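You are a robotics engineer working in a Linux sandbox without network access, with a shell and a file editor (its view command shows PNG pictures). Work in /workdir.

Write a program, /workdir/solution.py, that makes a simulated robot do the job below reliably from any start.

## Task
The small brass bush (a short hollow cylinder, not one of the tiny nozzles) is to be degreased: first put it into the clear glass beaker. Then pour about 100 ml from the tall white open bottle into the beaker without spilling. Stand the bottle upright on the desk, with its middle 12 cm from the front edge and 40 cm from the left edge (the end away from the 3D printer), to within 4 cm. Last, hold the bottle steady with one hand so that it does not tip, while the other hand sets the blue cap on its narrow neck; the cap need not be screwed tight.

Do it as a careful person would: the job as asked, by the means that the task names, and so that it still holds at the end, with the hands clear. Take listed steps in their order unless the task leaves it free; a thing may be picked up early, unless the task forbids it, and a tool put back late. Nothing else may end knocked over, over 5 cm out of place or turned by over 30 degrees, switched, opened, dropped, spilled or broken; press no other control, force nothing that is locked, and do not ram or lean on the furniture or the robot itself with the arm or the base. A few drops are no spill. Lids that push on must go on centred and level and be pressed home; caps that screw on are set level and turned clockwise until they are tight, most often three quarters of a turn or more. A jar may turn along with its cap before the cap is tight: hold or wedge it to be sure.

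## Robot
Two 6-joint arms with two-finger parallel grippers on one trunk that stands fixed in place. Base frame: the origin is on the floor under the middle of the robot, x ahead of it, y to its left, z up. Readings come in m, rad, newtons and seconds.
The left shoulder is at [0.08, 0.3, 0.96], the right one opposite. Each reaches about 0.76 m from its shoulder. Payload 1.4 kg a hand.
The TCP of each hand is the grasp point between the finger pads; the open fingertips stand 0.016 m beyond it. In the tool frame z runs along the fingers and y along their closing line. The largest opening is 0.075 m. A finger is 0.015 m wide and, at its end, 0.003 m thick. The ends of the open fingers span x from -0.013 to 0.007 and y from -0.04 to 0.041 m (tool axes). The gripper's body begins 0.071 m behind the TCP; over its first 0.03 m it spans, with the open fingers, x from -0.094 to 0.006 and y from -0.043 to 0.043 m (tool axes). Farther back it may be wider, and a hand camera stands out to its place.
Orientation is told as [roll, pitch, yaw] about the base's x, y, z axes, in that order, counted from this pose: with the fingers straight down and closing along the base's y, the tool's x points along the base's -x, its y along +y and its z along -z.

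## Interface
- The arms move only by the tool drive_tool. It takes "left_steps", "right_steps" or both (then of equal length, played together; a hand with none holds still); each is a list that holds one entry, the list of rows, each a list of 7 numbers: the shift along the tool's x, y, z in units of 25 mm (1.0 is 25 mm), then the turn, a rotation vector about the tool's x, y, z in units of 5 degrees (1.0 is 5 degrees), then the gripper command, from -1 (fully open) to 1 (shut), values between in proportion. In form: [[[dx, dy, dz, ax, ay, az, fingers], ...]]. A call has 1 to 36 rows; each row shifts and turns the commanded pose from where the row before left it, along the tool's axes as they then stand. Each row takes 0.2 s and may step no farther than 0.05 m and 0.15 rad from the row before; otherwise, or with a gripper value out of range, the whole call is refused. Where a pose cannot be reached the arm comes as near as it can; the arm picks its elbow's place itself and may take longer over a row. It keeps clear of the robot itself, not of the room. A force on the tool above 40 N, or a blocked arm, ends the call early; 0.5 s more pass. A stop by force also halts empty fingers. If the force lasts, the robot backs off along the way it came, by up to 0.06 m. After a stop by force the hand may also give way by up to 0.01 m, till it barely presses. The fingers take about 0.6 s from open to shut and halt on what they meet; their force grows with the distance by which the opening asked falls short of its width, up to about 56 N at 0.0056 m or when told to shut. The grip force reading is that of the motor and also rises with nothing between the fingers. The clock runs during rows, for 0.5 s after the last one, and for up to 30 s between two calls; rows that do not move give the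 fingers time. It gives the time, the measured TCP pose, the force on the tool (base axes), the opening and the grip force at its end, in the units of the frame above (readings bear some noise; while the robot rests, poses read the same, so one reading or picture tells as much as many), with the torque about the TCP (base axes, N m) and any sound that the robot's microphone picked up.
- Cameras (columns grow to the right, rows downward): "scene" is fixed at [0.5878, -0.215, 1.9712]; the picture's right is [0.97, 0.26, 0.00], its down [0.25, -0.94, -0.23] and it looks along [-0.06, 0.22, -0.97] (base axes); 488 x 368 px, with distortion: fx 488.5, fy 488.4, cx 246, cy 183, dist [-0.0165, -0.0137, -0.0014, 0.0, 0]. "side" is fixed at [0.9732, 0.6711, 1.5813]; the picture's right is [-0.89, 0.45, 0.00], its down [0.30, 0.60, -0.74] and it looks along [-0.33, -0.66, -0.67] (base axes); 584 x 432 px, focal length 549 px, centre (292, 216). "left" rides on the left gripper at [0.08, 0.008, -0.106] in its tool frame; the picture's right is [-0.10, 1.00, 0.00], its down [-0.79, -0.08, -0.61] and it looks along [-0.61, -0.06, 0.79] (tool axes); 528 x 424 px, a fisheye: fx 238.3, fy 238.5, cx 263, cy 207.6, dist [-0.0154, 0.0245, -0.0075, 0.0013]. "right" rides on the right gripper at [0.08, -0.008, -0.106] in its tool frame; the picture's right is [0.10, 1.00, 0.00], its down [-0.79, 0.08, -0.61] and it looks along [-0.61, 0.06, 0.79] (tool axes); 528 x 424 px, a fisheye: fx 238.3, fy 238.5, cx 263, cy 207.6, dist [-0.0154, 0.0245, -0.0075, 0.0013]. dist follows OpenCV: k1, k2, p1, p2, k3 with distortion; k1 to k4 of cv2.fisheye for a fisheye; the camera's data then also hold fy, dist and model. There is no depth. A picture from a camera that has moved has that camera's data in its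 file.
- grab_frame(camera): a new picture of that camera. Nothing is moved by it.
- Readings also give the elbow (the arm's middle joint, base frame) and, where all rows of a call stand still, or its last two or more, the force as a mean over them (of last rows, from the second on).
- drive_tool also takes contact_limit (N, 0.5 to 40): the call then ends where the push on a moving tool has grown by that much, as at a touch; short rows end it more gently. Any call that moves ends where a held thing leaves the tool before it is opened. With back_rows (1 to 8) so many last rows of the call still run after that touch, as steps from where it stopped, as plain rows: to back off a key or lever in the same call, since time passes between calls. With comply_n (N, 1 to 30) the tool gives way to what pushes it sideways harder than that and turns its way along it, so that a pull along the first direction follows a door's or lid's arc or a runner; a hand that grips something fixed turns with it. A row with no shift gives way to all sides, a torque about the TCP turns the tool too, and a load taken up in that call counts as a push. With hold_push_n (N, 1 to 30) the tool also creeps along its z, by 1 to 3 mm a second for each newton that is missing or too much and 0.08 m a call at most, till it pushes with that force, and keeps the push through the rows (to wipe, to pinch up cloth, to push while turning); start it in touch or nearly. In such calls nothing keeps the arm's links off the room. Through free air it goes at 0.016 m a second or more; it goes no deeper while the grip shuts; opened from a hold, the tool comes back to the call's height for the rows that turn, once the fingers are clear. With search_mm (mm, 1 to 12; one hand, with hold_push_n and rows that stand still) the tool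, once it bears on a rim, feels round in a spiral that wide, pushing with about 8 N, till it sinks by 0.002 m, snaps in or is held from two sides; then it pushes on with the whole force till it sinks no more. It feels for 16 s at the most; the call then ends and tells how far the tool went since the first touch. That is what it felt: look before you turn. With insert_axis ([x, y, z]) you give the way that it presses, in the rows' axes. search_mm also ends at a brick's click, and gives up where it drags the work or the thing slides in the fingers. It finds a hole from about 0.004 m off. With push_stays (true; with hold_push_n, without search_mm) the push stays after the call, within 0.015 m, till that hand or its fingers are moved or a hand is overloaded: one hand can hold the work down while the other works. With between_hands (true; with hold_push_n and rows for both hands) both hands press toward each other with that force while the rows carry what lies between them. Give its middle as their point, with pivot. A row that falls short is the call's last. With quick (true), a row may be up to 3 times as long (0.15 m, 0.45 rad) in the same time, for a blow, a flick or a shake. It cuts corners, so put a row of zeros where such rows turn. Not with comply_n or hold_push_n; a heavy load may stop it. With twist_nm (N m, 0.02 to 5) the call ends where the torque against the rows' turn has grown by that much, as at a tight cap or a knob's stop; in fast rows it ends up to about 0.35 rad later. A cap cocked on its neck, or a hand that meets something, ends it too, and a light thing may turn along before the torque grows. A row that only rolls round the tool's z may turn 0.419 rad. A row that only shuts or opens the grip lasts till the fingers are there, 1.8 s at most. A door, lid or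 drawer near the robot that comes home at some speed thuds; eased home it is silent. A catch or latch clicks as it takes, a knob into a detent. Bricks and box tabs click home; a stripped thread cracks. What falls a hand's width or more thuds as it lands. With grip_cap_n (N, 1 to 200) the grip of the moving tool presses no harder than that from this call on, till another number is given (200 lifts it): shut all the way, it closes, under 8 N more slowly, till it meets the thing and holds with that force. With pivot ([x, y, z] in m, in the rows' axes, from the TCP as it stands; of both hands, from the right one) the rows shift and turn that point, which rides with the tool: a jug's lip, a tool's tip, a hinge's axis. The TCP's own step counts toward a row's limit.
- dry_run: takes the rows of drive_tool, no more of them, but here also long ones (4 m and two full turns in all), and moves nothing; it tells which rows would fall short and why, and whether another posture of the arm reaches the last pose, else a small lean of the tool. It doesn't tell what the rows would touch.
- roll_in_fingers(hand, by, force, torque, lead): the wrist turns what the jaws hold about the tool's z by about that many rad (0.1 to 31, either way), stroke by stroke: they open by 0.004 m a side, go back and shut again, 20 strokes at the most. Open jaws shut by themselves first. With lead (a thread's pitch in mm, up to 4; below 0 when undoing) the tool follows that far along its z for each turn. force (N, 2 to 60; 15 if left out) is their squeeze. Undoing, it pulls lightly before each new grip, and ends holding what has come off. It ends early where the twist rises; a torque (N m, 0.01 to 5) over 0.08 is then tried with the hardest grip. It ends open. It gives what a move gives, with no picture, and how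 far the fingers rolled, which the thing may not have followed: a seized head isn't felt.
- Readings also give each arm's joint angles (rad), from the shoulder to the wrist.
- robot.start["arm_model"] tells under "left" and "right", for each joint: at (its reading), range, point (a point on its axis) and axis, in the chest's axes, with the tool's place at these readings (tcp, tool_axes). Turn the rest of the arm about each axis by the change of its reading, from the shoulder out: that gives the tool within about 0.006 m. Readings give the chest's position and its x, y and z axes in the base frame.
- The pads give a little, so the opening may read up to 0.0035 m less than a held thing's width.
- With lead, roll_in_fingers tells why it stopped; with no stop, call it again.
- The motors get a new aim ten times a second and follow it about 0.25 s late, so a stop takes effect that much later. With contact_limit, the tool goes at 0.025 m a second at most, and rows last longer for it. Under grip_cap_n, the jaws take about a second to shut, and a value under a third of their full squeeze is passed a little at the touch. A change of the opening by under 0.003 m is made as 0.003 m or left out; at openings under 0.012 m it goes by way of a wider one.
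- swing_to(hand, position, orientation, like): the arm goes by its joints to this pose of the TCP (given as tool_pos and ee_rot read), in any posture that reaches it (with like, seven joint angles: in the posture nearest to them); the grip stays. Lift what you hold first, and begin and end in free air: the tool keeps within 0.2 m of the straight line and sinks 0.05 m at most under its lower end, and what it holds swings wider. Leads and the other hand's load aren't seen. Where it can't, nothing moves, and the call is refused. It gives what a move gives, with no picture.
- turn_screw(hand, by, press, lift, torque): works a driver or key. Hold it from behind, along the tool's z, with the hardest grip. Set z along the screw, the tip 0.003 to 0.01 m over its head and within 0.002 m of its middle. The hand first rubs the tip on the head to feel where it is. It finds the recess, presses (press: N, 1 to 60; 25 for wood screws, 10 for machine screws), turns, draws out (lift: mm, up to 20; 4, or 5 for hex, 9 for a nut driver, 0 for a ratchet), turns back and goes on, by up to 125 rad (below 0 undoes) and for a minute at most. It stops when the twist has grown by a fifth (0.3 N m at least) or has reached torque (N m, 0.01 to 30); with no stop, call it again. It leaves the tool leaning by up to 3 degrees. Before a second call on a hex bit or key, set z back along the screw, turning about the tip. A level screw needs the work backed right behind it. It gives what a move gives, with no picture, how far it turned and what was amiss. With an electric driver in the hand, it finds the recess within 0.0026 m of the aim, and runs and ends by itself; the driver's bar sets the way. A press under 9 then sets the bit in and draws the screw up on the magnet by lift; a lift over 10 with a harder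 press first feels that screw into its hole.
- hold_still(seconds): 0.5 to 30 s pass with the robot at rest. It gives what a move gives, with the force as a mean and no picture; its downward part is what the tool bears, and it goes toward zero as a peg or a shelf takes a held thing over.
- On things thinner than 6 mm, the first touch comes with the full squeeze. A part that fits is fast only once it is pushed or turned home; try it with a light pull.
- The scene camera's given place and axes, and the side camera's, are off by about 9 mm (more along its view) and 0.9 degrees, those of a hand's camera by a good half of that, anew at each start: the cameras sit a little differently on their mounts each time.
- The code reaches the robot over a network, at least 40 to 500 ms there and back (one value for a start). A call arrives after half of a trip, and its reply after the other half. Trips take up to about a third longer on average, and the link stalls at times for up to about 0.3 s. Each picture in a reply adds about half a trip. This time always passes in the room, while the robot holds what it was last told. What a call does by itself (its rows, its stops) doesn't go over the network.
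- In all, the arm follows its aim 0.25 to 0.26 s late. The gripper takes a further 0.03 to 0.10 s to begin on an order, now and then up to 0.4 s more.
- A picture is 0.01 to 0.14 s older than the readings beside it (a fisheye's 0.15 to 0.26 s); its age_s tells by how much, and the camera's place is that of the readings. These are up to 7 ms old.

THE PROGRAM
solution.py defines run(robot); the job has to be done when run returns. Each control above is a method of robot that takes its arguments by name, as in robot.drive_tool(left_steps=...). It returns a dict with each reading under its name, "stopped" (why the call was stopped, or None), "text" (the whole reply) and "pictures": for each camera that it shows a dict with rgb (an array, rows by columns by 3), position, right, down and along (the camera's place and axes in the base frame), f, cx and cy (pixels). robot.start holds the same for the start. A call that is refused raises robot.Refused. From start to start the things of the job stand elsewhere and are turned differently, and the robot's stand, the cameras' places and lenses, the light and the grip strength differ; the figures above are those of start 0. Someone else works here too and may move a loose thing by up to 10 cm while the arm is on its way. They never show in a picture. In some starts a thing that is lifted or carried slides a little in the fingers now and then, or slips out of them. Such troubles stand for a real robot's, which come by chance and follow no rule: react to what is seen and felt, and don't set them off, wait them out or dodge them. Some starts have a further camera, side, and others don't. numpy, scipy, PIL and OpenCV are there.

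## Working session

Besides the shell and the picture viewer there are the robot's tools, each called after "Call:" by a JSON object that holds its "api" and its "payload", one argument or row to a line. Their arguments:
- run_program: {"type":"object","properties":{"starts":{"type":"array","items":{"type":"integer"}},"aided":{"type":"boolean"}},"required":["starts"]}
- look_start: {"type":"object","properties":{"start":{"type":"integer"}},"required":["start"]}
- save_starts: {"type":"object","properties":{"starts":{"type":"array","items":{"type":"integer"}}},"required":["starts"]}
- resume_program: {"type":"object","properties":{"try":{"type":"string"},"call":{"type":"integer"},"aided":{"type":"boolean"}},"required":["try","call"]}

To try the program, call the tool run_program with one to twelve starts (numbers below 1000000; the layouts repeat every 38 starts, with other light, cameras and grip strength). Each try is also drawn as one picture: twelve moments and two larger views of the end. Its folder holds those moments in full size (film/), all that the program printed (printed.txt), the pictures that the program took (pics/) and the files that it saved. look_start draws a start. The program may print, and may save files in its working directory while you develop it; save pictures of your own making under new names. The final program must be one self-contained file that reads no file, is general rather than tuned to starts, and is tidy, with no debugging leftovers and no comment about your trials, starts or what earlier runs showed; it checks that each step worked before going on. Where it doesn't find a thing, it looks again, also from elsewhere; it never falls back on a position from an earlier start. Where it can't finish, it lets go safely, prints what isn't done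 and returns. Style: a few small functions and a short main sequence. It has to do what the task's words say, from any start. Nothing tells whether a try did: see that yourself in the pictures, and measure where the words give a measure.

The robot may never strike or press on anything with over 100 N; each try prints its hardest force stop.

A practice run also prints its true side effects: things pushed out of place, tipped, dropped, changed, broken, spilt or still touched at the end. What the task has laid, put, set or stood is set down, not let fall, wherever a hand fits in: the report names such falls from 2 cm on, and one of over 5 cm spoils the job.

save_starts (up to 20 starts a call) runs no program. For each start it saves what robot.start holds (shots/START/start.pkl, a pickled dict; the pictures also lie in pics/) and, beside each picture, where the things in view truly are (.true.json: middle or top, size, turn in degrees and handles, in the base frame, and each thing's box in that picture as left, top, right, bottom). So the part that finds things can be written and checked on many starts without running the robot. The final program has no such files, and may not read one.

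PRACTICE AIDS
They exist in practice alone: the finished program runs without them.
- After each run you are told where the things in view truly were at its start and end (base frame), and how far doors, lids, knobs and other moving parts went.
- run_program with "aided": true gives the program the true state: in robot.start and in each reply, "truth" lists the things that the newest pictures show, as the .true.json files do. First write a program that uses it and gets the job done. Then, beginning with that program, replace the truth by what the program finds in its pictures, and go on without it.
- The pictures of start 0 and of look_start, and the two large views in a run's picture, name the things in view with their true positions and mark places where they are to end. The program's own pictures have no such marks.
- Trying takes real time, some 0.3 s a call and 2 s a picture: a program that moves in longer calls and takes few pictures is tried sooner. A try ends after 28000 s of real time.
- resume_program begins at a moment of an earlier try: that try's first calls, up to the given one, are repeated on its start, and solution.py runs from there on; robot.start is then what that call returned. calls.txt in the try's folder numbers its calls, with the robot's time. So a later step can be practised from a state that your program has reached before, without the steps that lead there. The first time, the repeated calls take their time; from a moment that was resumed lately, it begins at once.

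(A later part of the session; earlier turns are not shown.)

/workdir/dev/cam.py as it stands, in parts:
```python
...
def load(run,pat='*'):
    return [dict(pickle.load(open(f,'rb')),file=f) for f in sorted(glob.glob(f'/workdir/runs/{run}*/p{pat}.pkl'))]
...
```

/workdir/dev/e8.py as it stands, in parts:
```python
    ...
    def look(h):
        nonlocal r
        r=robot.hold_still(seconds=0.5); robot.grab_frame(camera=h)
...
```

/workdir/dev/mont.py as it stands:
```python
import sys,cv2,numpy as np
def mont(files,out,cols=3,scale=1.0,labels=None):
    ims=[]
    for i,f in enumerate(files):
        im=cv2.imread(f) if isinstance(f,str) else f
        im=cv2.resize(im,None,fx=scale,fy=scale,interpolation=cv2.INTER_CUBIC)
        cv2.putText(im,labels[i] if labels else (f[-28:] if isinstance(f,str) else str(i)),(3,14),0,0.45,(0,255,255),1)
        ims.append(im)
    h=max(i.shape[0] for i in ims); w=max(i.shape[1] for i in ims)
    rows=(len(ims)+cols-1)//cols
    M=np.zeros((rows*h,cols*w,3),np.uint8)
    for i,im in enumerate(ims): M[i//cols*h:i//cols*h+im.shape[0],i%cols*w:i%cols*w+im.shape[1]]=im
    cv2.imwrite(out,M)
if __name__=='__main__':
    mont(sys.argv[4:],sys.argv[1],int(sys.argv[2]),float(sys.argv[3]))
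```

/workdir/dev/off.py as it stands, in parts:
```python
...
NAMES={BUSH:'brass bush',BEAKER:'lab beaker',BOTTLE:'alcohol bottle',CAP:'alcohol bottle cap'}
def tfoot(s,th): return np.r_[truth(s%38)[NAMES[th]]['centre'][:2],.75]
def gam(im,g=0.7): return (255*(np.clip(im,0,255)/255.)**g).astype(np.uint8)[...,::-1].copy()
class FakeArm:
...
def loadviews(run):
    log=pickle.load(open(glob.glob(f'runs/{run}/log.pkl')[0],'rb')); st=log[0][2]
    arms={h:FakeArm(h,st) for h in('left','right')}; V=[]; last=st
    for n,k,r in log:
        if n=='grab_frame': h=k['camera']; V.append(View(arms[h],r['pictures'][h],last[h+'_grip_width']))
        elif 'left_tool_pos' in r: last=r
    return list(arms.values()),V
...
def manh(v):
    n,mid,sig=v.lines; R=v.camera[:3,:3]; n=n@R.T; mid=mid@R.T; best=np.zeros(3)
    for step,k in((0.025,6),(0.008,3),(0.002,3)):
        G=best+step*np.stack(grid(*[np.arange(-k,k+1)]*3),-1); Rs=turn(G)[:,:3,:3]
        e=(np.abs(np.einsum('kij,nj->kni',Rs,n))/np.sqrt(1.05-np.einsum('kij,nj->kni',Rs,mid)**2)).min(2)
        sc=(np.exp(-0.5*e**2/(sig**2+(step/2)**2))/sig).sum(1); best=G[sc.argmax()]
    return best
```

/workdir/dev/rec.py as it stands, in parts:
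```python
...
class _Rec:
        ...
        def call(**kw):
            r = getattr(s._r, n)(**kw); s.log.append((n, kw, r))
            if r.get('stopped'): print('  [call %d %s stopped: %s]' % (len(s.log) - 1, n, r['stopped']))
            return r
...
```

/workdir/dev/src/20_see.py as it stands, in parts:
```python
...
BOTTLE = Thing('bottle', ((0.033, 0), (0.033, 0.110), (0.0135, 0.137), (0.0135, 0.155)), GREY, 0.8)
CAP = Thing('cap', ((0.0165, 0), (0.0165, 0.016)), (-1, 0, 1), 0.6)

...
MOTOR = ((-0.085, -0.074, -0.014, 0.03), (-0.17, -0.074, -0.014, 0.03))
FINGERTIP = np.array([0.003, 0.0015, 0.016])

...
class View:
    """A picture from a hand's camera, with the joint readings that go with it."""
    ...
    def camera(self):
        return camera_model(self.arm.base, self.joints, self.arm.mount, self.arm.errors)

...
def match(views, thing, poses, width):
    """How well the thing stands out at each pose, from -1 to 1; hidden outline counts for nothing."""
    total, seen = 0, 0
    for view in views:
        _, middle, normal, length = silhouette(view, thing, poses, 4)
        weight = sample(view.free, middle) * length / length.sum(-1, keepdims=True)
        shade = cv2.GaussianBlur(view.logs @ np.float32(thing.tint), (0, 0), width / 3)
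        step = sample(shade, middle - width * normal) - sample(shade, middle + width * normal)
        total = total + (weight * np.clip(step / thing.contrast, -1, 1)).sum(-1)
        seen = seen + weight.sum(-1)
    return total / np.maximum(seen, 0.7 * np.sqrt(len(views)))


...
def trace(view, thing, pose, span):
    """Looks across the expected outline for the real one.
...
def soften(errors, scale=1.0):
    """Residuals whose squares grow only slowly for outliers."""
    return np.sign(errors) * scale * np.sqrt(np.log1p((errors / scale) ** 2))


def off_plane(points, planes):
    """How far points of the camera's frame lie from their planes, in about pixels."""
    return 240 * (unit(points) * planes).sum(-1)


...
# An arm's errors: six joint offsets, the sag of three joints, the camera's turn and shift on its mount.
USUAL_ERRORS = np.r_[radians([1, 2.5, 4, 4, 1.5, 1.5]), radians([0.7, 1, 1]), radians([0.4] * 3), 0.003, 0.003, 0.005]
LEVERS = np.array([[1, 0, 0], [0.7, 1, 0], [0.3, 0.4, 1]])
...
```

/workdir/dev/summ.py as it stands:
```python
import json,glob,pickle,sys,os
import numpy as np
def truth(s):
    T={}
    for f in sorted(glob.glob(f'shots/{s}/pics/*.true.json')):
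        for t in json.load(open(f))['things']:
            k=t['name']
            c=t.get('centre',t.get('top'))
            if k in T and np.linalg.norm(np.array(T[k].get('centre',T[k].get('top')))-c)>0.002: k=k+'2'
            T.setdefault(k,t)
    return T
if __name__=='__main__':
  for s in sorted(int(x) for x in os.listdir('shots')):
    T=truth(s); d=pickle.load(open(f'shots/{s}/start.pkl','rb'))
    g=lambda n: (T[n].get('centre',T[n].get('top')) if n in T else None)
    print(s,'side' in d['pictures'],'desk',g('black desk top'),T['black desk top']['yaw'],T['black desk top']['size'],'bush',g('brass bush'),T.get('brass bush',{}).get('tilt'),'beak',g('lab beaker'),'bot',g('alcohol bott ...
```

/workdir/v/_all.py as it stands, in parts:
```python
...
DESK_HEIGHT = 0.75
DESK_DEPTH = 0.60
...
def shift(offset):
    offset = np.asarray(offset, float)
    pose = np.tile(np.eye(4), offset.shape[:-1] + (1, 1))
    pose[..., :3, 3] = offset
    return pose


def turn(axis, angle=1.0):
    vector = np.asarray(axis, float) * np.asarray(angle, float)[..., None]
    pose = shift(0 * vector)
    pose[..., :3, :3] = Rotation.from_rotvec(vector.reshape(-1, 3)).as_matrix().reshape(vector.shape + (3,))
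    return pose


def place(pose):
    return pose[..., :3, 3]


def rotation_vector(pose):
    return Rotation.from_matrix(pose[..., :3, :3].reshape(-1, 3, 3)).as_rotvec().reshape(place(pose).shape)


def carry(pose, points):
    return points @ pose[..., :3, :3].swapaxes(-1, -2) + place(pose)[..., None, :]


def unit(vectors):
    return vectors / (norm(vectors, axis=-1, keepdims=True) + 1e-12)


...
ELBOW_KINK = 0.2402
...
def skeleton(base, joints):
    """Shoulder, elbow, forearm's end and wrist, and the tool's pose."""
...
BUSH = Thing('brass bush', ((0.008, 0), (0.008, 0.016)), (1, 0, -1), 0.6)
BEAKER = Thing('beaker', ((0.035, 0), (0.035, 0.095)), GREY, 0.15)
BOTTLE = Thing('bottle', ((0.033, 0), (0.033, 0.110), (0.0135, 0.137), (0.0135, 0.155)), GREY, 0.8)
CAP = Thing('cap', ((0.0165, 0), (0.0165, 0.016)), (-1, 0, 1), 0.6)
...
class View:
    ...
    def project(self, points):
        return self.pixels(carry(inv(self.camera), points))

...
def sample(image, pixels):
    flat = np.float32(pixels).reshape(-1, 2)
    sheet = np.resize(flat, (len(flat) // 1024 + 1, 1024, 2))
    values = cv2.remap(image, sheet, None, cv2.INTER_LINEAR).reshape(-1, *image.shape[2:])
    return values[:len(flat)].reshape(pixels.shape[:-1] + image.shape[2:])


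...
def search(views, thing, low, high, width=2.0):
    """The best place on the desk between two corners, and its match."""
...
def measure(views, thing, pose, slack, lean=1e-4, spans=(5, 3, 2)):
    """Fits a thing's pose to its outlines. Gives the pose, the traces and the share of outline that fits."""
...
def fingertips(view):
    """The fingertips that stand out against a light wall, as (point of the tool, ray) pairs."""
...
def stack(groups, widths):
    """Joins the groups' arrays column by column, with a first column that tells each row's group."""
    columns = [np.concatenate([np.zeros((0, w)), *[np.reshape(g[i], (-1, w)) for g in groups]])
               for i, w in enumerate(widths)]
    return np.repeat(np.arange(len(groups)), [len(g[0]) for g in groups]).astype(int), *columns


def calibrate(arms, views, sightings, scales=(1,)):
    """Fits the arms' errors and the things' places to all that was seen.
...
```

```bash
cd /workdir && cat > dev/t.py <<'E'
from off import *
arms,V=loadviews('010_start9')
calibrate(arms,V[:10]+V[-1:],[],(8,4,2,1))
log=pickle.load(open('runs/010_start9/log.pkl','rb')); J=[r['left_joint angles'] for n,k,r in log if n=='hold_still']
print(np.degrees(arms[0].errors[:12]))
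for v,j in zip(V,J):
    print('bend %5.1f %5.1f'%(np.degrees(v.joints[2]-ELBOW_KINK),np.degrees(j[3]-ELBOW_KINK)),np.degrees(turn(Z,-v.joints[0])[:3,:3]@manh(v)),len(v.lines[0]))
E
python3 dev/t.py
```

```text
[ -0.2  -0.9  -2.4  -2.4  -1.0  -7.0   0.5   0.0   0.6  -0.3   0.1  -0.5]
bend  93.8  93.8 [ -0.0   0.1   0.3] 142
bend  43.1  43.1 [  0.5   0.1   0.3] 165
bend  29.5  29.6 [  0.4   0.3   0.1] 58
bend  50.0  50.0 [  0.1  -0.2  -0.1] 127
bend  49.4  49.0 [  0.0   0.0  -0.3] 92
bend  49.4  49.0 [ -0.0   0.1  -0.2] 104
bend  50.3  50.1 [  0.0   0.0  -0.2] 99
bend  35.5  35.1 [ -0.0   0.2  -0.4] 97
bend  35.5  35.1 [ -0.0   0.2  -0.6] 95
bend  35.4  34.8 [ -0.0   0.1  -0.5] 107
bend  25.4  24.9 [ -0.3   0.8  -0.6] 101
bend  25.5  24.9 [ -0.1   0.3  -0.5] 103
bend  26.3  25.8 [  0.1   0.0  -0.2] 94
bend  17.3  16.5 [ -0.0   0.2  -0.2] 96
bend  17.4  16.5 [ -0.0   0.1   0.0] 95
bend  20.6  20.0 [ -0.1   0.6  -0.3] 93
bend  11.0  10.1 [  0.1  -1.8  -0.2] 99
bend  11.9  10.6 [  0.1   0.0   0.0] 99
bend  14.9  14.1 [ -0.1   0.6  -0.1] 98
bend   7.7   6.2 [ -0.2  -1.3  -0.1] 106
bend   8.6   6.7 [ -0.1   0.4  -0.7] 110
bend   6.5   4.9 [ -0.0   0.2  -0.2] 101
bend   7.2   4.6 [  0.1   0.1   0.1] 108
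bend   7.1   4.6 [ -0.1   0.4  -0.2] 112
bend   7.6   6.1 [ -0.1   0.3  -1.1] 106
bend  13.0  12.4 [ -0.1   1.1  -0.2] 109
bend  12.9  11.8 [  0.0   0.0  -0.1] 97
bend  11.7  10.5 [ -0.1   0.3  -0.7] 113
bend  25.8  25.4 [ -0.0   7.4  -0.4] 97
bend  25.3  24.9 [ -0.0   0.2  -0.1] 102
bend  24.6  23.8 [ -0.2   0.3  -0.2] 93
bend   8.3   6.6 [ -0.2  -8.3  -0.2] 101
bend   8.3   6.6 [ -0.3  -0.5  -0.1] 114
bend   6.2   4.1 [ -0.2   0.5  -0.1] 98
bend  51.5  51.2 [  1.2  10.8  -2.3] 133
bend  53.0  52.6 [  0.1   6.7  -0.5] 114
bend  50.2  50.0 [ -0.0   0.2  -0.1] 98
bend  48.3  48.2 [  0.2  -0.2   0.2] 112
```

```bash
cd /workdir
cat > dev/src/30_scene.py <<'E'

# ---------------------------------------------------------------- the desk

WORK_AREA = np.array([[0.15, -0.36], [0.9, 0.36]])


def edge_contrast(views, axis, level, span, outward):
    """How clearly the dark desk ends along each of the lines at which coordinate axis has a level."""
    points = np.zeros((len(level), 40, 3)) + DESK_HEIGHT * Z
    points[..., axis], points[..., 1 - axis] = level[:, None], np.linspace(*span, 40)
    total, seen = 0, 0
    for view in views:
        inner, outer = (view.project(points + side * outward * np.eye(3)[axis]) for side in (-0.006, 0.006))
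        above = (level - place(view.camera)[axis]) * outward > 0
        weight = sample(view.free, inner) * sample(view.free, outer) * above[:, None]
        shade = view.logs.mean(-1)
        total = total + (weight * np.clip(sample(shade, outer) - sample(shade, inner), -0.5, 0.5)).sum(-1)
        seen = seen + weight.sum(-1)
    return 2 * total / (seen + 20)


def find_corner(views):
    """The desk's front left corner."""
    fronts = np.arange(0.05, 0.6, 0.002)
    depthwise = (edge_contrast(views, 0, fronts, (-0.15, 0.2), -1)
                 + edge_contrast(views, 0, fronts + DESK_DEPTH, (-0.05, 0.2), 1))
    front = fronts[depthwise.argmax()]
    lefts = np.arange(0.1, 0.55, 0.002)
    sideways = edge_contrast(views, 1, lefts, (front + 0.05, front + DESK_DEPTH - 0.05), 1)
    if min(depthwise.max(), sideways.max()) < 0.3:
        return None
    return np.array([front, lefts[sideways.argmax()], DESK_HEIGHT])


class Scene:
    """Where the things stand, and the views that tell so."""

    def __init__(self, arms):
        self.arms, self.views, self.sightings = arms, [], []
        self.spots, self.corner = {}, None

    def refit(self, scales=(1,)):
        calibrate(self.arms, self.views, self.sightings, scales)

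    def sight(self, view, thing, spot, slack=0.004):
        """Enters the thing's outline in this view as evidence, if it shows well at that spot."""
        pose, (seen,), share = measure([view], thing, shift(spot), slack)
        if share > 0.4:
            self.sightings.append((view, spot, seen))
        return place(pose) if share > 0.4 else None

    def first_fit(self):
        """Calibrates from scratch by the two things that a single picture shows for sure."""
        self.sightings = []
        self.refit((8, 4, 2, 1))
        for thing in (CAP, BOTTLE):
            finds = []
            for view in self.views:
                foot, score = search([view], thing, *WORK_AREA, width=3.5)
                pose, (seen,), share = measure([view], thing, shift(foot), 0.02, spans=(8, 5, 3, 2))
                if score > 0.5 and share > 0.5:
                    finds.append((view, place(pose), seen))
            if finds:
                spot = np.median([foot for _, foot, _ in finds], axis=0) * [1, 1, 0] + DESK_HEIGHT * Z
                self.sightings += [(view, spot, seen) for view, foot, seen in finds if norm(foot - spot) < 0.07]
        self.refit((4, 2, 1))

    def study(self):
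        """Finds the desk and the things in all views so far. Tells whether none is missing."""
        self.first_fit()
        self.corner = find_corner(self.views)
        if self.corner is None:
            return False
        self.spots, self.sightings = {}, []
        for thing in (CAP, BOTTLE, BUSH, BEAKER):
            spot, score = search(self.views, thing, *self.desk_area())
            print(thing.name, round(score, 2), end=' ')
            if score > 0.35:
                self.spots[thing] = spot
                for view in self.views:
                    self.sight(view, thing, spot)
        self.refit()
        return len(self.spots) == 4

    def desk_area(self):
        return self.corner[:2] + [0, -0.66], self.corner[:2] + [DESK_DEPTH, 0]

E
cat > dev/t.py <<'E'
from off import *
bad={9:(2,3),32:(2,),8:(2,),17:(2,)}
for s in (9,11,13,17,26,30,32,8,23,0):
    arms,V=loadviews(f'009_start{s}'); S=Scene(arms); t=time.time()
    S.views=[V[i] for i in (0,1,2,4,8,9,10,12) if i not in bad.get(s,())]
    for i in(3,4,11,12): V[i].arm.tips+=fingertips(V[i])
    print(s,end=' '); S.study(); top=np.array(truth(s)['black desk top']['top'])
    print('%.0fs'%(time.time()-t),'n',len(S.sightings),'corner',1000*(S.corner-top-[-.3,.38,0])[:2],*[1000*(S.spots[th]-tfoot(s,th))[:2] for th in S.spots])
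    pickle.dump((arms,V,S),open(f'v/S{s}.pkl','wb'))
E
python3 dev/t.py
```

```text
9 cap 0.97 bottle 0.93 brass bush 0.94 beaker 0.92 7s n 18 corner [  8.0  90.0] [ 16.3  -0.6] [ 17.7  -1.4] [ 18.3  -0.1] [ -6.8 -287.4]
11 cap 0.94 bottle 0.83 brass bush 0.7 beaker 0.88 9s n 16 corner [ 14.0 106.0] [  3.9  -6.2] [  4.3  -6.2] [  2.4  -4.6] [-180.6 -106.9]
13 cap 1.0 bottle 0.75 brass bush 0.93 beaker 0.88 9s n 18 corner [ -4.0  92.0] [ -0.3  -1.6] [  0.1  -3.3] [  2.6   0.3] [  1.0  -0.2]
17 cap 0.98 bottle 0.73 brass bush 0.81 beaker 0.89 9s n 19 corner [  6.0  98.0] [  8.5   4.8] [  8.8   3.0] [  8.9  13.6] [  9.8   8.0]
26 cap 0.98 bottle 0.77 brass bush 0.84 beaker 0.85 8s n 19 corner [ -6.0  92.0] [ -8.0  -8.2] [-10.2  -8.5] [ -4.8 -14.7] [ -6.0  -7.7]
30 cap 0.99 bottle 0.85 brass bush 0.97 beaker 0.85 8s n 23 corner [  6.0 100.0] [ 12.3   2.6] [ 13.9   0.3] [ 13.8   3.9] [-304.4 -66.9]
32 cap 0.99 bottle 0.94 brass bush 0.95 beaker 0.93 11s n 17 corner [-22.0  96.0] [-17.5  -0.1] [-15.7  -1.4] [-16.7  -1.3] [-114.7 -213.8]
8 cap 0.99 bottle 0.94 brass bush 0.96 beaker 0.91 11s n 17 corner [-14.0  96.0] [-13.2  -2.3] [-12.1  -3.3] [-11.2  -2.6] [ -5.8 -212.7]
23 cap 0.61 bottle 0.83 brass bush 0.99 beaker 0.94 13s n 20 corner [  2.0  98.0] [  7.7  -4.3] [  8.0  -5.2] [  8.9  -4.0] [  9.6  -6.0]
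0 cap 0.99 bottle 0.91 brass bush 0.95 beaker 0.92 13s n 22 corner [-18.0  94.0] [-12.4   0.9] [-11.5  -0.1] [-11.0   1.2] [ 67.2 -270.5]
```

```bash
cd /workdir && cat > dev/t.py <<'E'
from off import *
ims=[]
for s in (9,11):
    arms,V,S=pickle.load(open(f'v/S{s}.pkl','rb')); top=np.array(truth(s)['black desk top']['top'])
    x,y=np.meshgrid(np.arange(.4,-.4,-.002),np.arange(.6,.1,-.002),indexing='ij'); P=np.stack([x+top[0],y+top[1],0*x+.75],-1)
    for i in (0,1,4,8,9,10):
        v=V[i]; u=v.project(P.reshape(-1,3)).reshape(P.shape[:2]+(2,)); im=gam(sample(v.rgb,u)*(.4+.6*sample(v.free,u)[...,None]),.5)
        im[::8,110]=(0,0,255); im[350,::8]=(0,0,255); im[50,::8]=(0,0,255); ims.append(im)
mont(ims,'v/a.png',6,1.0)
E
python3 dev/t.py
```

```text
(no output)
```

View /workdir/v/a.png

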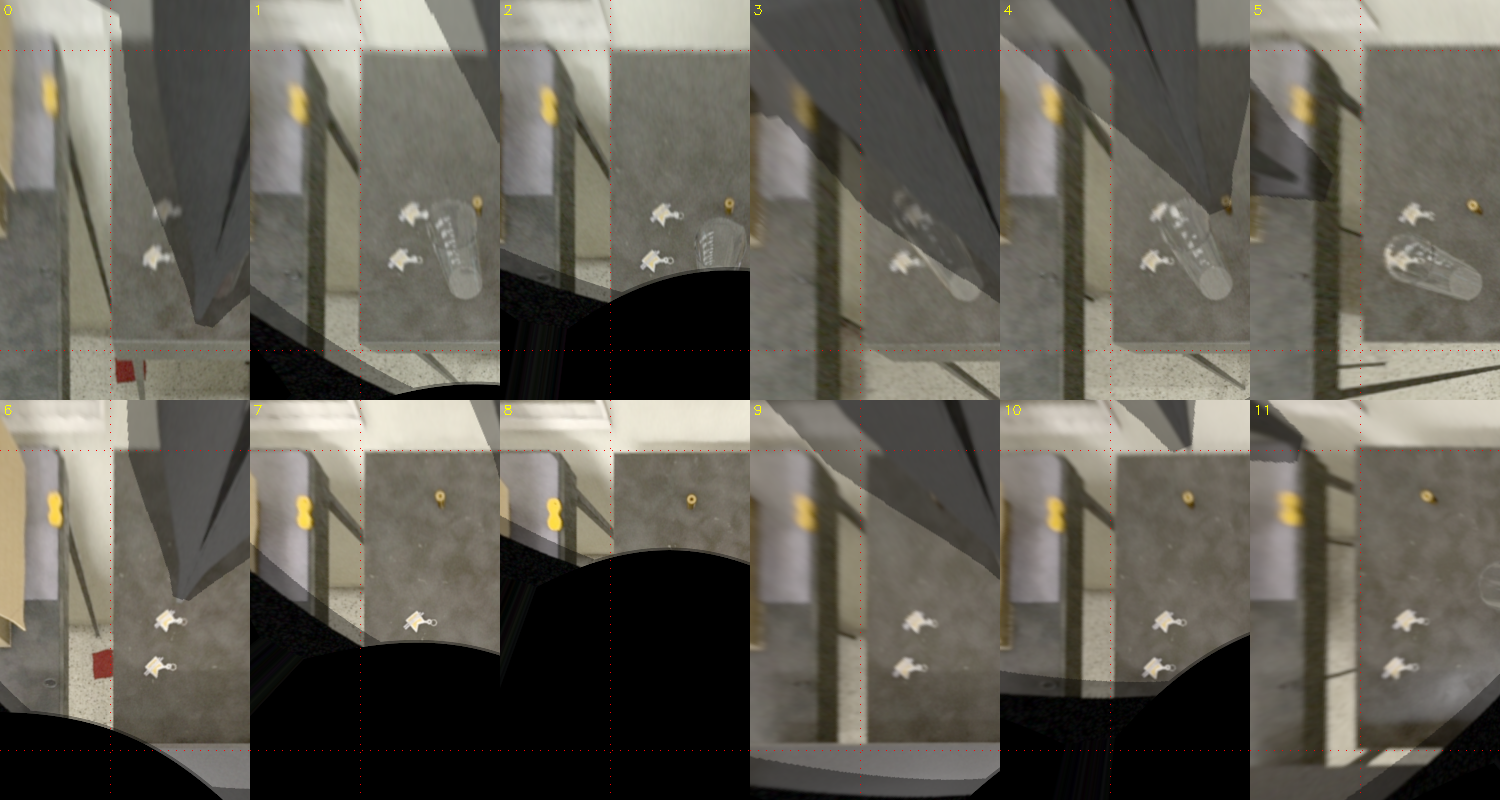

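```bash
cd /workdir && python3 - <<'E'
import re
p='dev/src/30_scene.py'; s=open(p).read()
s=s.replace("""    return np.array([front, lefts[sideways.argmax()], DESK_HEIGHT])""","""    return np.array([front, lefts[(sideways > 0.5 * sideways.max()).argmax()] + 0.005, DESK_HEIGHT])""")
open(p,'w').write(s)
p='dev/src/20_see.py'; s=open(p).read()
s=s.replace("""        total = total + (weight * np.clip(step / thing.contrast, -1, 1)).sum(-1)""","""        total = total + (weight * np.interp(step / thing.contrast, (-1, 1, 4, 8), (-1, 1, 1, 0))).sum(-1)""")
open(p,'w').write(s)
E
cat > dev/t.py <<'E'
from off import *
bad={9:(2,3),32:(2,),8:(2,15),17:(2,),26:(15,)}
M=[];B={th:[] for th in NAMES}
for s in (9,11,13,17,26,30,32,8,23,0):
    arms,V=loadviews(f'009_start{s}'); S=Scene(arms); t=time.time()
    S.views=[V[i] for i in range(16) if i not in bad.get(s,())]
    for i in(3,4,11,12,5,7,13,15): V[i].arm.tips+=fingertips(V[i])
    print(s,end=' '); S.study(); top=np.array(truth(s)['black desk top']['top'])
    print('%.0fs'%(time.time()-t),'n',len(S.sightings),'corner',1000*(S.corner-top-[-.3,.38,0])[:2],*[1000*(S.spots[th]-tfoot(s,th))[:2] for th in S.spots])
    for a in arms: M.append(np.r_[np.degrees(a.errors[:12]),a.errors[12:]*1000,len(a.tips)])
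    for v,spot,seen in S.sightings:
        th=[k for k in S.spots if S.spots[k] is spot][0]
        pose,_,share=measure([v],th,shift(spot),.02); d=place(pose)-spot; ray=spot+Z*th.height/2-place(v.camera); r=norm(ray); ray/=r
        side=unit(np.cross(ray,Z)); B[th].append([r*1000,1000*d@ray,1000*d@side,1000*d@np.cross(side,ray),share*100, (d@ray)/r*th.radius/r*240*10])
    pickle.dump((arms,V,S),open(f'v/S{s}.pkl','wb'))
M=np.array(M); print(M); print(M.mean(0)); print(M.std(0))
for th in B: b=np.array(B[th]); print(th.name,len(b),'med',np.median(b,0),'mad',1.48*np.median(abs(b-np.median(b,0)),0))
E
python3 dev/t.py
```

```text
9 cap 0.99 bottle 0.91 brass bush 0.8 beaker 0.77 23s n 35 corner [ -6.0  -7.0] [ 10.9  -1.4] [ 14.0  -2.9] [ 11.9  -2.1] [ 12.1  -0.1]
11 cap 0.94 bottle 0.86 brass bush 0.67 beaker 0.74 27s n 29 corner [ 14.0  -9.0] [  2.1  -4.4] [  3.1  -6.4] [ -0.7  -0.4] [  4.8  -3.2]
13 cap 0.99 bottle 0.72 brass bush 0.85 beaker 0.83 25s n 35 corner [ -6.0  87.0] [ -3.7  -1.7] [ -2.8  -3.3] [ -3.1  -0.1] [ -2.8   0.6]
17 cap 0.97 bottle 0.71 brass bush 0.73 beaker 0.82 18s n 37 corner [ -8.0  95.0] [  1.7  14.6] [  2.4  10.4] [ -1.8  26.6] [  1.3  18.0]
26 cap 0.93 bottle 0.8 brass bush 0.69 beaker 0.72 17s n 29 corner [-10.0  89.0] [-10.8  -5.5] [-12.5  -7.0] [ -6.8 -12.3] [ -9.2  -4.2]
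30 cap 0.99 bottle 0.88 brass bush 0.95 beaker 0.57 22s n 45 corner [  6.0  97.0] [ 10.2   4.6] [ 12.3   2.2] [ 11.3   6.1] [-305.7 -65.7]
32 cap 0.98 bottle 0.96 brass bush 0.88 beaker 0.82 17s n 39 corner [-16.0   1.0] [-14.7  -1.4] [-14.0  -4.5] [-11.0  -2.1] [-12.3  -0.9]
8 cap 1.0 bottle 0.94 brass bush 0.77 beaker 0.71 17s n 29 corner [ -6.0  -5.0] [ -9.0  -2.6] [ -6.8  -4.6] [ -7.6   0.8] [  0.0 -215.3]
23 cap 0.54 bottle 0.86 brass bush 0.97 beaker 0.71 27s n 41 corner [  4.0   3.0] [  8.8   3.7] [  9.3   2.3] [  9.6   4.9] [ 11.2   3.2]
0 cap 0.98 bottle 0.88 brass bush 0.93 beaker 0.84 30s n 46 corner [-16.0   1.0] [-10.0   2.6] [ -9.2   1.3] [ -7.4   3.9] [ -8.1   5.6]
[[  0.4  -4.1   2.1  -5.8   0.0 -12.8   1.5   1.6  -1.2  -0.3  -2.7   4.8   1.0   4.4  -2.0   5.0]
 [ -0.2  -0.7   0.9  -2.8   0.1   0.4   0.4  -0.6   0.2  -0.6  -0.2   0.2  -2.1  -1.6  -5.0   3.0]
 [  1.2  -1.5   1.3  -0.9   2.8  -2.7   0.9   0.1   0.2  -0.8   0.2  -0.3  -0.4   4.7   3.3   5.0]
 [  0.9  -3.3  -1.1  -2.5   0.0  -0.7   1.0   2.6  -1.3  -0.4  -0.9  -0.0   6.0   6.1  -6.0   4.0]
 [ -0.2  -1.0   1.3   0.0  -0.6  -2.2   0.5  -0.1   0.0  -0.4  -0.3  -0.3  -4.2  -2.9  -1.8   5.0]
 [  0.5  -2.4  -0.4  -0.3   0.9  -1.4   1.4   2.1  -1.4   0.3   0.2   0.4   0.2  -0.9  -7.3   4.0]
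 [  2.3  -1.1   3.3   0.2   0.4   0.7   0.5  -1.6   0.7   0.5  -0.1   0.0   1.4  -4.5  -7.4   5.0]
 [  1.5  -1.3   1.0  -3.7  -1.6  -9.4   0.7   0.5  -0.6  -0.2  -2.4   4.3   6.8   3.2  -1.0   5.0]
 [ -1.5  -3.5   3.6  -1.7  -1.2  -2.8   1.2  -0.2  -0.1   0.1   0.2   0.3  -0.0   7.9  -0.7   5.0]
 [ -0.9  -1.9   3.3   4.4   1.3   0.0   1.6  -2.3  -1.2  -0.4   0.1  -0.1   3.1  -1.4  10.5   5.0]
 [  0.2  -0.4   0.8  -2.2  -1.0  -1.4   0.3  -0.5   0.4  -0.4   0.8  -0.2  -0.3   4.4   6.5   5.0]
 [  0.1  -1.2   1.3  -3.9  -1.7  -5.1   0.5  -0.2  -0.5  -0.6  -0.3  -0.1  -4.1  -1.2  -9.3   3.0]
 [ -1.6  -1.7   2.5   1.3  -2.8   1.0   0.5  -0.3  -0.0  -0.1   0.8   0.3  -1.8  -1.1  -1.9   3.0]
 [ -0.9   1.1   0.7   6.1  -0.1   1.6   0.3  -1.8  -0.5  -0.5  -0.2   0.6   3.6   4.9   1.1   2.0]
 [ -0.3  -0.9   1.6   2.1  -1.2  -3.1   0.4  -0.6   0.8   0.2   0.6  -0.3  -2.5   2.5 -10.6   3.0]
 [  0.3  -1.3  -1.2   4.0   0.5  -6.1   0.7   1.9  -0.5   0.8  -1.1   2.9   6.2   5.3  15.7   3.0]
 [  1.0  -0.9   0.9  -1.3   1.1  -1.7   0.2   0.3  -0.3   0.3   0.2  -0.3   1.5   4.5  -0.8   5.0]
 [  1.2  -2.0   1.8  -3.7   2.1   0.2   0.6  -0.2  -0.4  -0.6   0.1  -0.3   1.7   1.8  -6.7   4.0]
 [ -0.6  -0.6   1.3   1.7  -2.2   0.9   0.0   0.6  -1.2   0.1  -0.2  -0.3  -2.7  -5.6   0.7   3.0]
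 [ -0.0  -0.3   0.4   1.7  -0.2   0.8   0.1   0.6  -0.5  -0.8  -0.3   0.1  -1.1   5.3  10.4   1.0]]
[  0.2  -1.4   1.3  -0.4  -0.2  -2.2   0.7   0.1  -0.4  -0.2  -0.3   0.6   0.6   1.8  -0.6   3.9]
[  1.0   1.2   1.3   3.0   1.4   3.6   0.4   1.2   0.6   0.4   0.9   1.5   3.2   3.8   6.9   1.2]
brass bush 116 med [465.5  -5.4   0.2  -0.3  84.9  -0.4] mad [ 74.5  13.9   0.7   1.0   9.8   1.2]
beaker 91 med [371.2   3.0  -0.0   0.0  81.3   1.7] mad [ 87.1   5.1   0.5   0.9  11.9   2.9]
bottle 71 med [362.6  -1.0   0.0   0.0  85.0  -0.7] mad [ 98.0   2.9   0.6   1.4  13.8   1.8]
cap 87 med [372.0 -11.3  -0.0  -0.1 100.0  -3.1] mad [ 55.0   4.4   0.4   0.5   0.0   1.6]
```

```bash
cd /workdir && sed -i 's/FINGERTIP = np.array(\[0.003, 0.0015, 0.016\])/FINGERTIP = np.array([0.006, 0.0015, 0.016])/; s/0.003, 0.003, 0.005\]/0.003, 0.003, 0.007]/; s/((0.0165, 0), (0.0165, 0.016))/((0.017, 0), (0.017, 0.016))/' dev/src/20_see.py && cat > dev/truepose.py <<'E'
from off import *
import cam as C
bad={9:(2,3),32:(2,),8:(2,15),17:(2,),26:(15,)}
def load006(s):
    st=pickle.load(open(f'shots/{s}/start.pkl','rb')); arms={h:FakeArm(h,st) for h in('left','right')}
    return list(arms.values()),[View(arms[d['cam']],d['pic'],d['r'][d['cam']+'_grip_width']) for d in C.load(f'006_start{s}') if d['cam']!='scene']
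class Free:
    def __init__(s,v,c): s.__dict__.update(v.__dict__); s.camera=c
    pixels=View.pixels; rays=View.rays; project=View.project
out={}
print({k:truth(0)[n]['size'] for k,n in enumerate(NAMES.values())})
for s in (9,11,13,17,26,30,32,8,23,0,2,3,5):
    arms,V=load006(s) if s in(2,3,5) else loadviews(f'009_start{s}'); S=Scene(arms)
    S.views=[v for i,v in enumerate(V) if i not in bad.get(s,())]
    for v in S.views:
        if v.camera[2,2]>-.3: v.arm.tips+=fingertips(v)
    S.first_fit(); off=np.mean([sp-min((tfoot(s,t) for t in(CAP,BOTTLE)),key=lambda f:norm(f-sp)) for _,sp,_ in S.sightings],0)
    for v in S.views:
        c0=shift(-off)@v.camera; x=np.zeros(6); cam=lambda x:shift(x[:3])@c0@turn(x[3:]); n,mid,sig=v.lines
        for span in(6,4,3,2):
            tr=[(th,trace(Free(v,cam(x)),th,shift(tfoot(s,th)),span)) for th in NAMES]; tr=[(th,t) for th,t in tr if t[2].sum()>.4]
            def res(x):
                R=cam(x)[:3,:3]; e=abs((n@R.T)/np.sqrt(1.05-(mid@R.T)**2)).min(1)/sig
                return np.concatenate([.7*1.5*np.tanh(e/1.5),x/[.03,.03,.03,.02,.02,.02]]+[soften(off_plane(carry(inv(cam(x)),t[0]+tfoot(s,th)),t[1]),span/3)*7*np.sqrt(t[2]) for th,t in tr])
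            o=least_squares(res,x,x_scale=.01,method='lm'); x=o.x
        out.setdefault((s,v.arm.name),[]).append(dict(q=v.joints,base=v.arm.base,mount=v.arm.mount,cam=cam(x),info=np.linalg.cholesky(o.jac.T@o.jac).T,n=len(tr),tips=v.arm.tips))
pickle.dump(out,open('v/truecams.pkl','wb'))
E
time python3 dev/truepose.py; cat > dev/t.py <<'E'
from off import *
D=pickle.load(open('v/truecams.pkl','rb'))
for key in [(9,'left'),(17,'right'),(3,'left'),(3,'right')]:
    print(key)
    for d in D[key]:
        T=skeleton(d['base'],d['q'])[1]; Tt=d['cam']@inv(d['mount']); E=inv(T)@Tt; A=turn(Z,-d['q'][0])[:3,:3]
        print(' q',np.degrees(d['q']).round(),'tool rot',np.degrees(rotation_vector(E)),'tool pos',1000*place(E),'armplane pos',1000*A@(place(Tt)-place(T)),d['n'])
E
python3 dev/t.py
```

```text
{0: [0.016, 0.016, 0.016], 1: [0.075, 0.071, 0.095], 2: [0.066, 0.066, 0.155], 3: [0.033, 0.033, 0.016]}
(9, 'left')
 q [-24.0  -7.0 108.0  69.0  -0.0  -4.0] tool rot [ -0.1  -5.5  -7.6] tool pos [  0.1 -13.3  -4.9] armplane pos [  0.0 -13.3   4.8] 1
 q [-39.0  34.0  56.0  72.0  -9.0 -27.0] tool rot [  1.1  -5.0  -8.4] tool pos [ -0.9 -19.3  -6.8] armplane pos [  8.0 -17.7   6.7] 4
 q [-23.0  33.0  64.0  47.0 -14.0 -18.0] tool rot [  1.0  -4.9  -8.6] tool pos [ -4.6 -10.9 -13.9] armplane pos [ -0.7 -11.9  13.8] 3
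 q [-16.0  42.0  64.0  18.0  -1.0  -1.0] tool rot [ -0.3  -4.8  -7.5] tool pos [ -9.1 -12.8 -14.3] armplane pos [ -6.1 -13.0  15.6] 0
 q [-34.0  40.0  60.0  71.0  -1.0  -4.0] tool rot [ -0.7  -5.1  -7.7] tool pos [ -2.3 -16.6  -1.8] armplane pos [  3.1 -16.4   2.0] 3
 q [-38.0   3.0 111.0  20.0  -5.0  -6.0] tool rot [ -0.3  -5.1  -7.5] tool pos [ -7.2 -17.2 -12.9] armplane pos [ -1.7 -17.5  14.3] 4
(17, 'right')
 q [ 33.0  -1.0  99.0  72.0   3.0  18.0] tool rot [ -2.2  -2.6  -4.5] tool pos [  2.2   5.9  -3.9] armplane pos [ -0.9   6.5   3.5] 3
 q [ 39.0  33.0  58.0  70.0   9.0  22.0] tool rot [ -2.2  -1.9  -4.5] tool pos [  1.1   6.8  -4.9] armplane pos [  0.2   7.3   4.1] 3
 q [ 22.0  37.0  45.0  73.0 -18.0 -34.0] tool rot [  0.3  -2.6  -5.5] tool pos [ -6.1   3.2  -3.8] armplane pos [  0.6   4.7   6.4] 4
 q [ 35.0  41.0  47.0  55.0  12.0  16.0] tool rot [ -2.0  -2.0  -4.2] tool pos [  1.6   2.2 -11.9] armplane pos [ -7.4   4.9   8.4] 2
 q [ 36.0  42.0  47.0  54.0  12.0  16.0] tool rot [ -2.0  -2.1  -4.1] tool pos [  1.7   2.2 -12.0] armplane pos [ -7.5   5.0   8.4] 2
 q [ 22.0  49.0  54.0  22.0   6.0   5.0] tool rot [ -1.8  -2.7  -4.5] tool pos [ -1.0 -25.0 -47.7] armplane pos [-41.6 -19.5  28.0] 1
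 q [ 44.0  59.0  25.0  86.0   3.0  13.0] tool rot [ -1.4  -2.3  -4.1] tool pos [  1.6   7.1   0.5] armplane pos [  0.2   7.2  -0.8] 2
 q [ 49.0  20.0  94.0  25.0  12.0  14.0] tool rot [ -1.7  -2.0  -4.7] tool pos [ -0.0   8.3  -5.6] armplane pos [ -0.9   9.0   4.1] 4
(3, 'left')
 q [ -0.0  26.0  92.0  61.0   0.0   0.0] tool rot [  1.5   3.3   0.7] tool pos [  5.0  -3.3   2.2] armplane pos [ -5.0  -3.3  -2.3] 2
 q [-19.0   4.0  91.0  71.0  -5.0 -18.0] tool rot [  0.4   3.7   0.8] tool pos [  9.6   1.2   8.0] armplane pos [ -7.2  -1.1 -10.1] 3
 q [-41.0  22.0  67.0  79.0 -10.0 -40.0] tool rot [ -1.3   3.8   1.3] tool pos [  5.5   7.1   9.8] armplane pos [ -6.5   3.6 -11.0] 4
 q [-34.0  26.0  65.0  60.0  -8.0 -13.0] tool rot [  0.7   4.0   1.4] tool pos [ 12.9   4.3  10.9] armplane pos [ -6.7   2.8 -15.8] 4
 q [-23.0  32.0  65.0  43.0  -1.0  -2.0] tool rot [  1.2   3.6   0.8] tool pos [ 16.0   1.2  11.7] armplane pos [ -4.8   0.9 -19.3] 4
 q [-29.0  46.0  53.0  32.0   1.0   0.0] tool rot [  1.3   4.0   0.7] tool pos [ 21.3   1.5   9.1] armplane pos [ -6.6   1.6 -22.2] 0
 q [-18.0  49.0  56.0   9.0  -2.0  -1.0] tool rot [  1.3   4.2   0.9] tool pos [ 25.8   3.1   8.2] armplane pos [ -3.2   3.1 -26.9] 0
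 q [-35.0  38.0  68.0  30.0  -4.0  45.0] tool rot [  4.0   1.9   1.2] tool pos [ 20.0  -7.4  14.3] armplane pos [ -4.5   9.8 -23.3] 2
 q [-28.0  35.0  70.0  30.0   1.0 -47.0] tool rot [ -1.8   3.6   0.6] tool pos [  8.0  11.2  11.6] armplane pos [ -1.5   1.5 -17.9] 3
 q [-28.0  34.0  68.0  41.0  28.0  32.0] tool rot [  3.0   2.6  -1.0] tool pos [ 16.5  -2.0   7.1] armplane pos [ -6.4   2.8 -16.6] 2
 q [-41.0  36.0  61.0  49.0 -33.0 -41.0] tool rot [ -1.2   3.6   2.9] tool pos [ 10.0   7.8  16.1] armplane pos [ -2.8   8.2 -18.6] 3
 q [-46.0  32.0  68.0  51.0  -1.0  -1.0] tool rot [  1.2   3.7   0.6] tool pos [ 17.2   8.2  10.9] armplane pos [ -9.9   8.0 -17.8] 4
 q [-34.0  27.0  66.0  59.0  -6.0 -11.0] tool rot [  0.9   4.0   1.2] tool pos [ 13.5   3.8  11.6] armplane pos [ -6.7   2.4 -16.8] 4
 q [-20.0   3.0  90.0  71.0  -5.0 -19.0] tool rot [  0.2   3.6   1.0] tool pos [  9.0   0.2   6.6] armplane pos [ -6.5  -2.2  -8.8] 3
(3, 'right')
 q [ -0.0  27.0  92.0  61.0   0.0  -0.0] tool rot [  0.3  -5.9  -1.2] tool pos [  6.7  -2.1  -7.2] armplane pos [ -6.7  -2.1   7.1] 3
 q [ 20.0   2.0  84.0  75.0   6.0  18.0] tool rot [ -1.5  -5.2  -0.7] tool pos [  4.7  10.1 -14.3] armplane pos [ -5.4  12.5  12.0] 4
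 q [ 42.0  21.0  58.0  84.0  14.0  41.0] tool rot [ -3.0  -4.1  -0.1] tool pos [ 11.8  18.1 -13.4] armplane pos [  0.6  24.0   8.5] 4
 q [ 35.0  24.0  61.0  61.0   9.0  12.0] tool rot [ -0.8  -5.1  -1.1] tool pos [  1.8  18.0 -19.7] armplane pos [ -7.8  20.8  14.9] 3
 q [ 23.0  28.0  66.0  42.0   2.0   2.0] tool rot [ -0.1  -5.1  -1.5] tool pos [ -1.3   5.9 -27.9] armplane pos [-18.5   6.8  20.6] 2
 q [ 29.0  42.0  54.0  30.0  -1.0  -1.0] tool rot [  0.3  -4.7  -1.6] tool pos [ -3.0   9.3 -24.9] armplane pos [-18.5   8.8  17.1] 2
 q [ 18.0  46.0  57.0   5.0   2.0   1.0] tool rot [ -0.1  -5.1  -1.4] tool pos [ -6.0  15.6 -15.1] armplane pos [-11.8  16.1  10.6] 0
 q [ 27.0  33.0  70.0  28.0  -1.0  49.0] tool rot [ -3.5  -4.0  -1.7] tool pos [ 10.8  12.8 -23.2] armplane pos [-16.3  16.0  17.4] 2
 q [ 36.0  32.0  70.0  30.0   4.0 -46.0] tool rot [  3.6  -3.1  -1.3] tool pos [-11.2   4.5 -19.1] armplane pos [-10.8  12.4  15.5] 3
 q [ 27.0  32.0  65.0  43.0 -31.0 -32.0] tool rot [  2.3  -3.3  -4.2] tool pos [ -5.6  13.6 -23.2] armplane pos [-19.6   0.6  19.2] 2
 q [ 42.0  34.0  57.0  51.0  37.0  40.0] tool rot [ -2.2  -3.6   1.6] tool pos [  8.0   7.3 -33.7] armplane pos [-13.8  28.7  15.5] 2
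 q [ 46.0  28.0  65.0  52.0   1.0   1.0] tool rot [  0.6  -4.7  -1.6] tool pos [ -2.0  20.3 -12.2] armplane pos [ -4.6  20.5  11.2] 3
 q [ 35.0  23.0  63.0  60.0   8.0  11.0] tool rot [ -0.7  -5.0  -1.2] tool pos [  1.8  17.4 -17.8] armplane pos [ -7.3  19.7  13.5] 3
 q [ 20.0   1.0  83.0  75.0   7.0  19.0] tool rot [ -1.6  -5.3  -1.0] tool pos [  4.8  10.6 -15.0] armplane pos [ -5.7  13.3  12.4] 4
real	6m27.735s
user	7m32.805s
sys	0m8.341s
```

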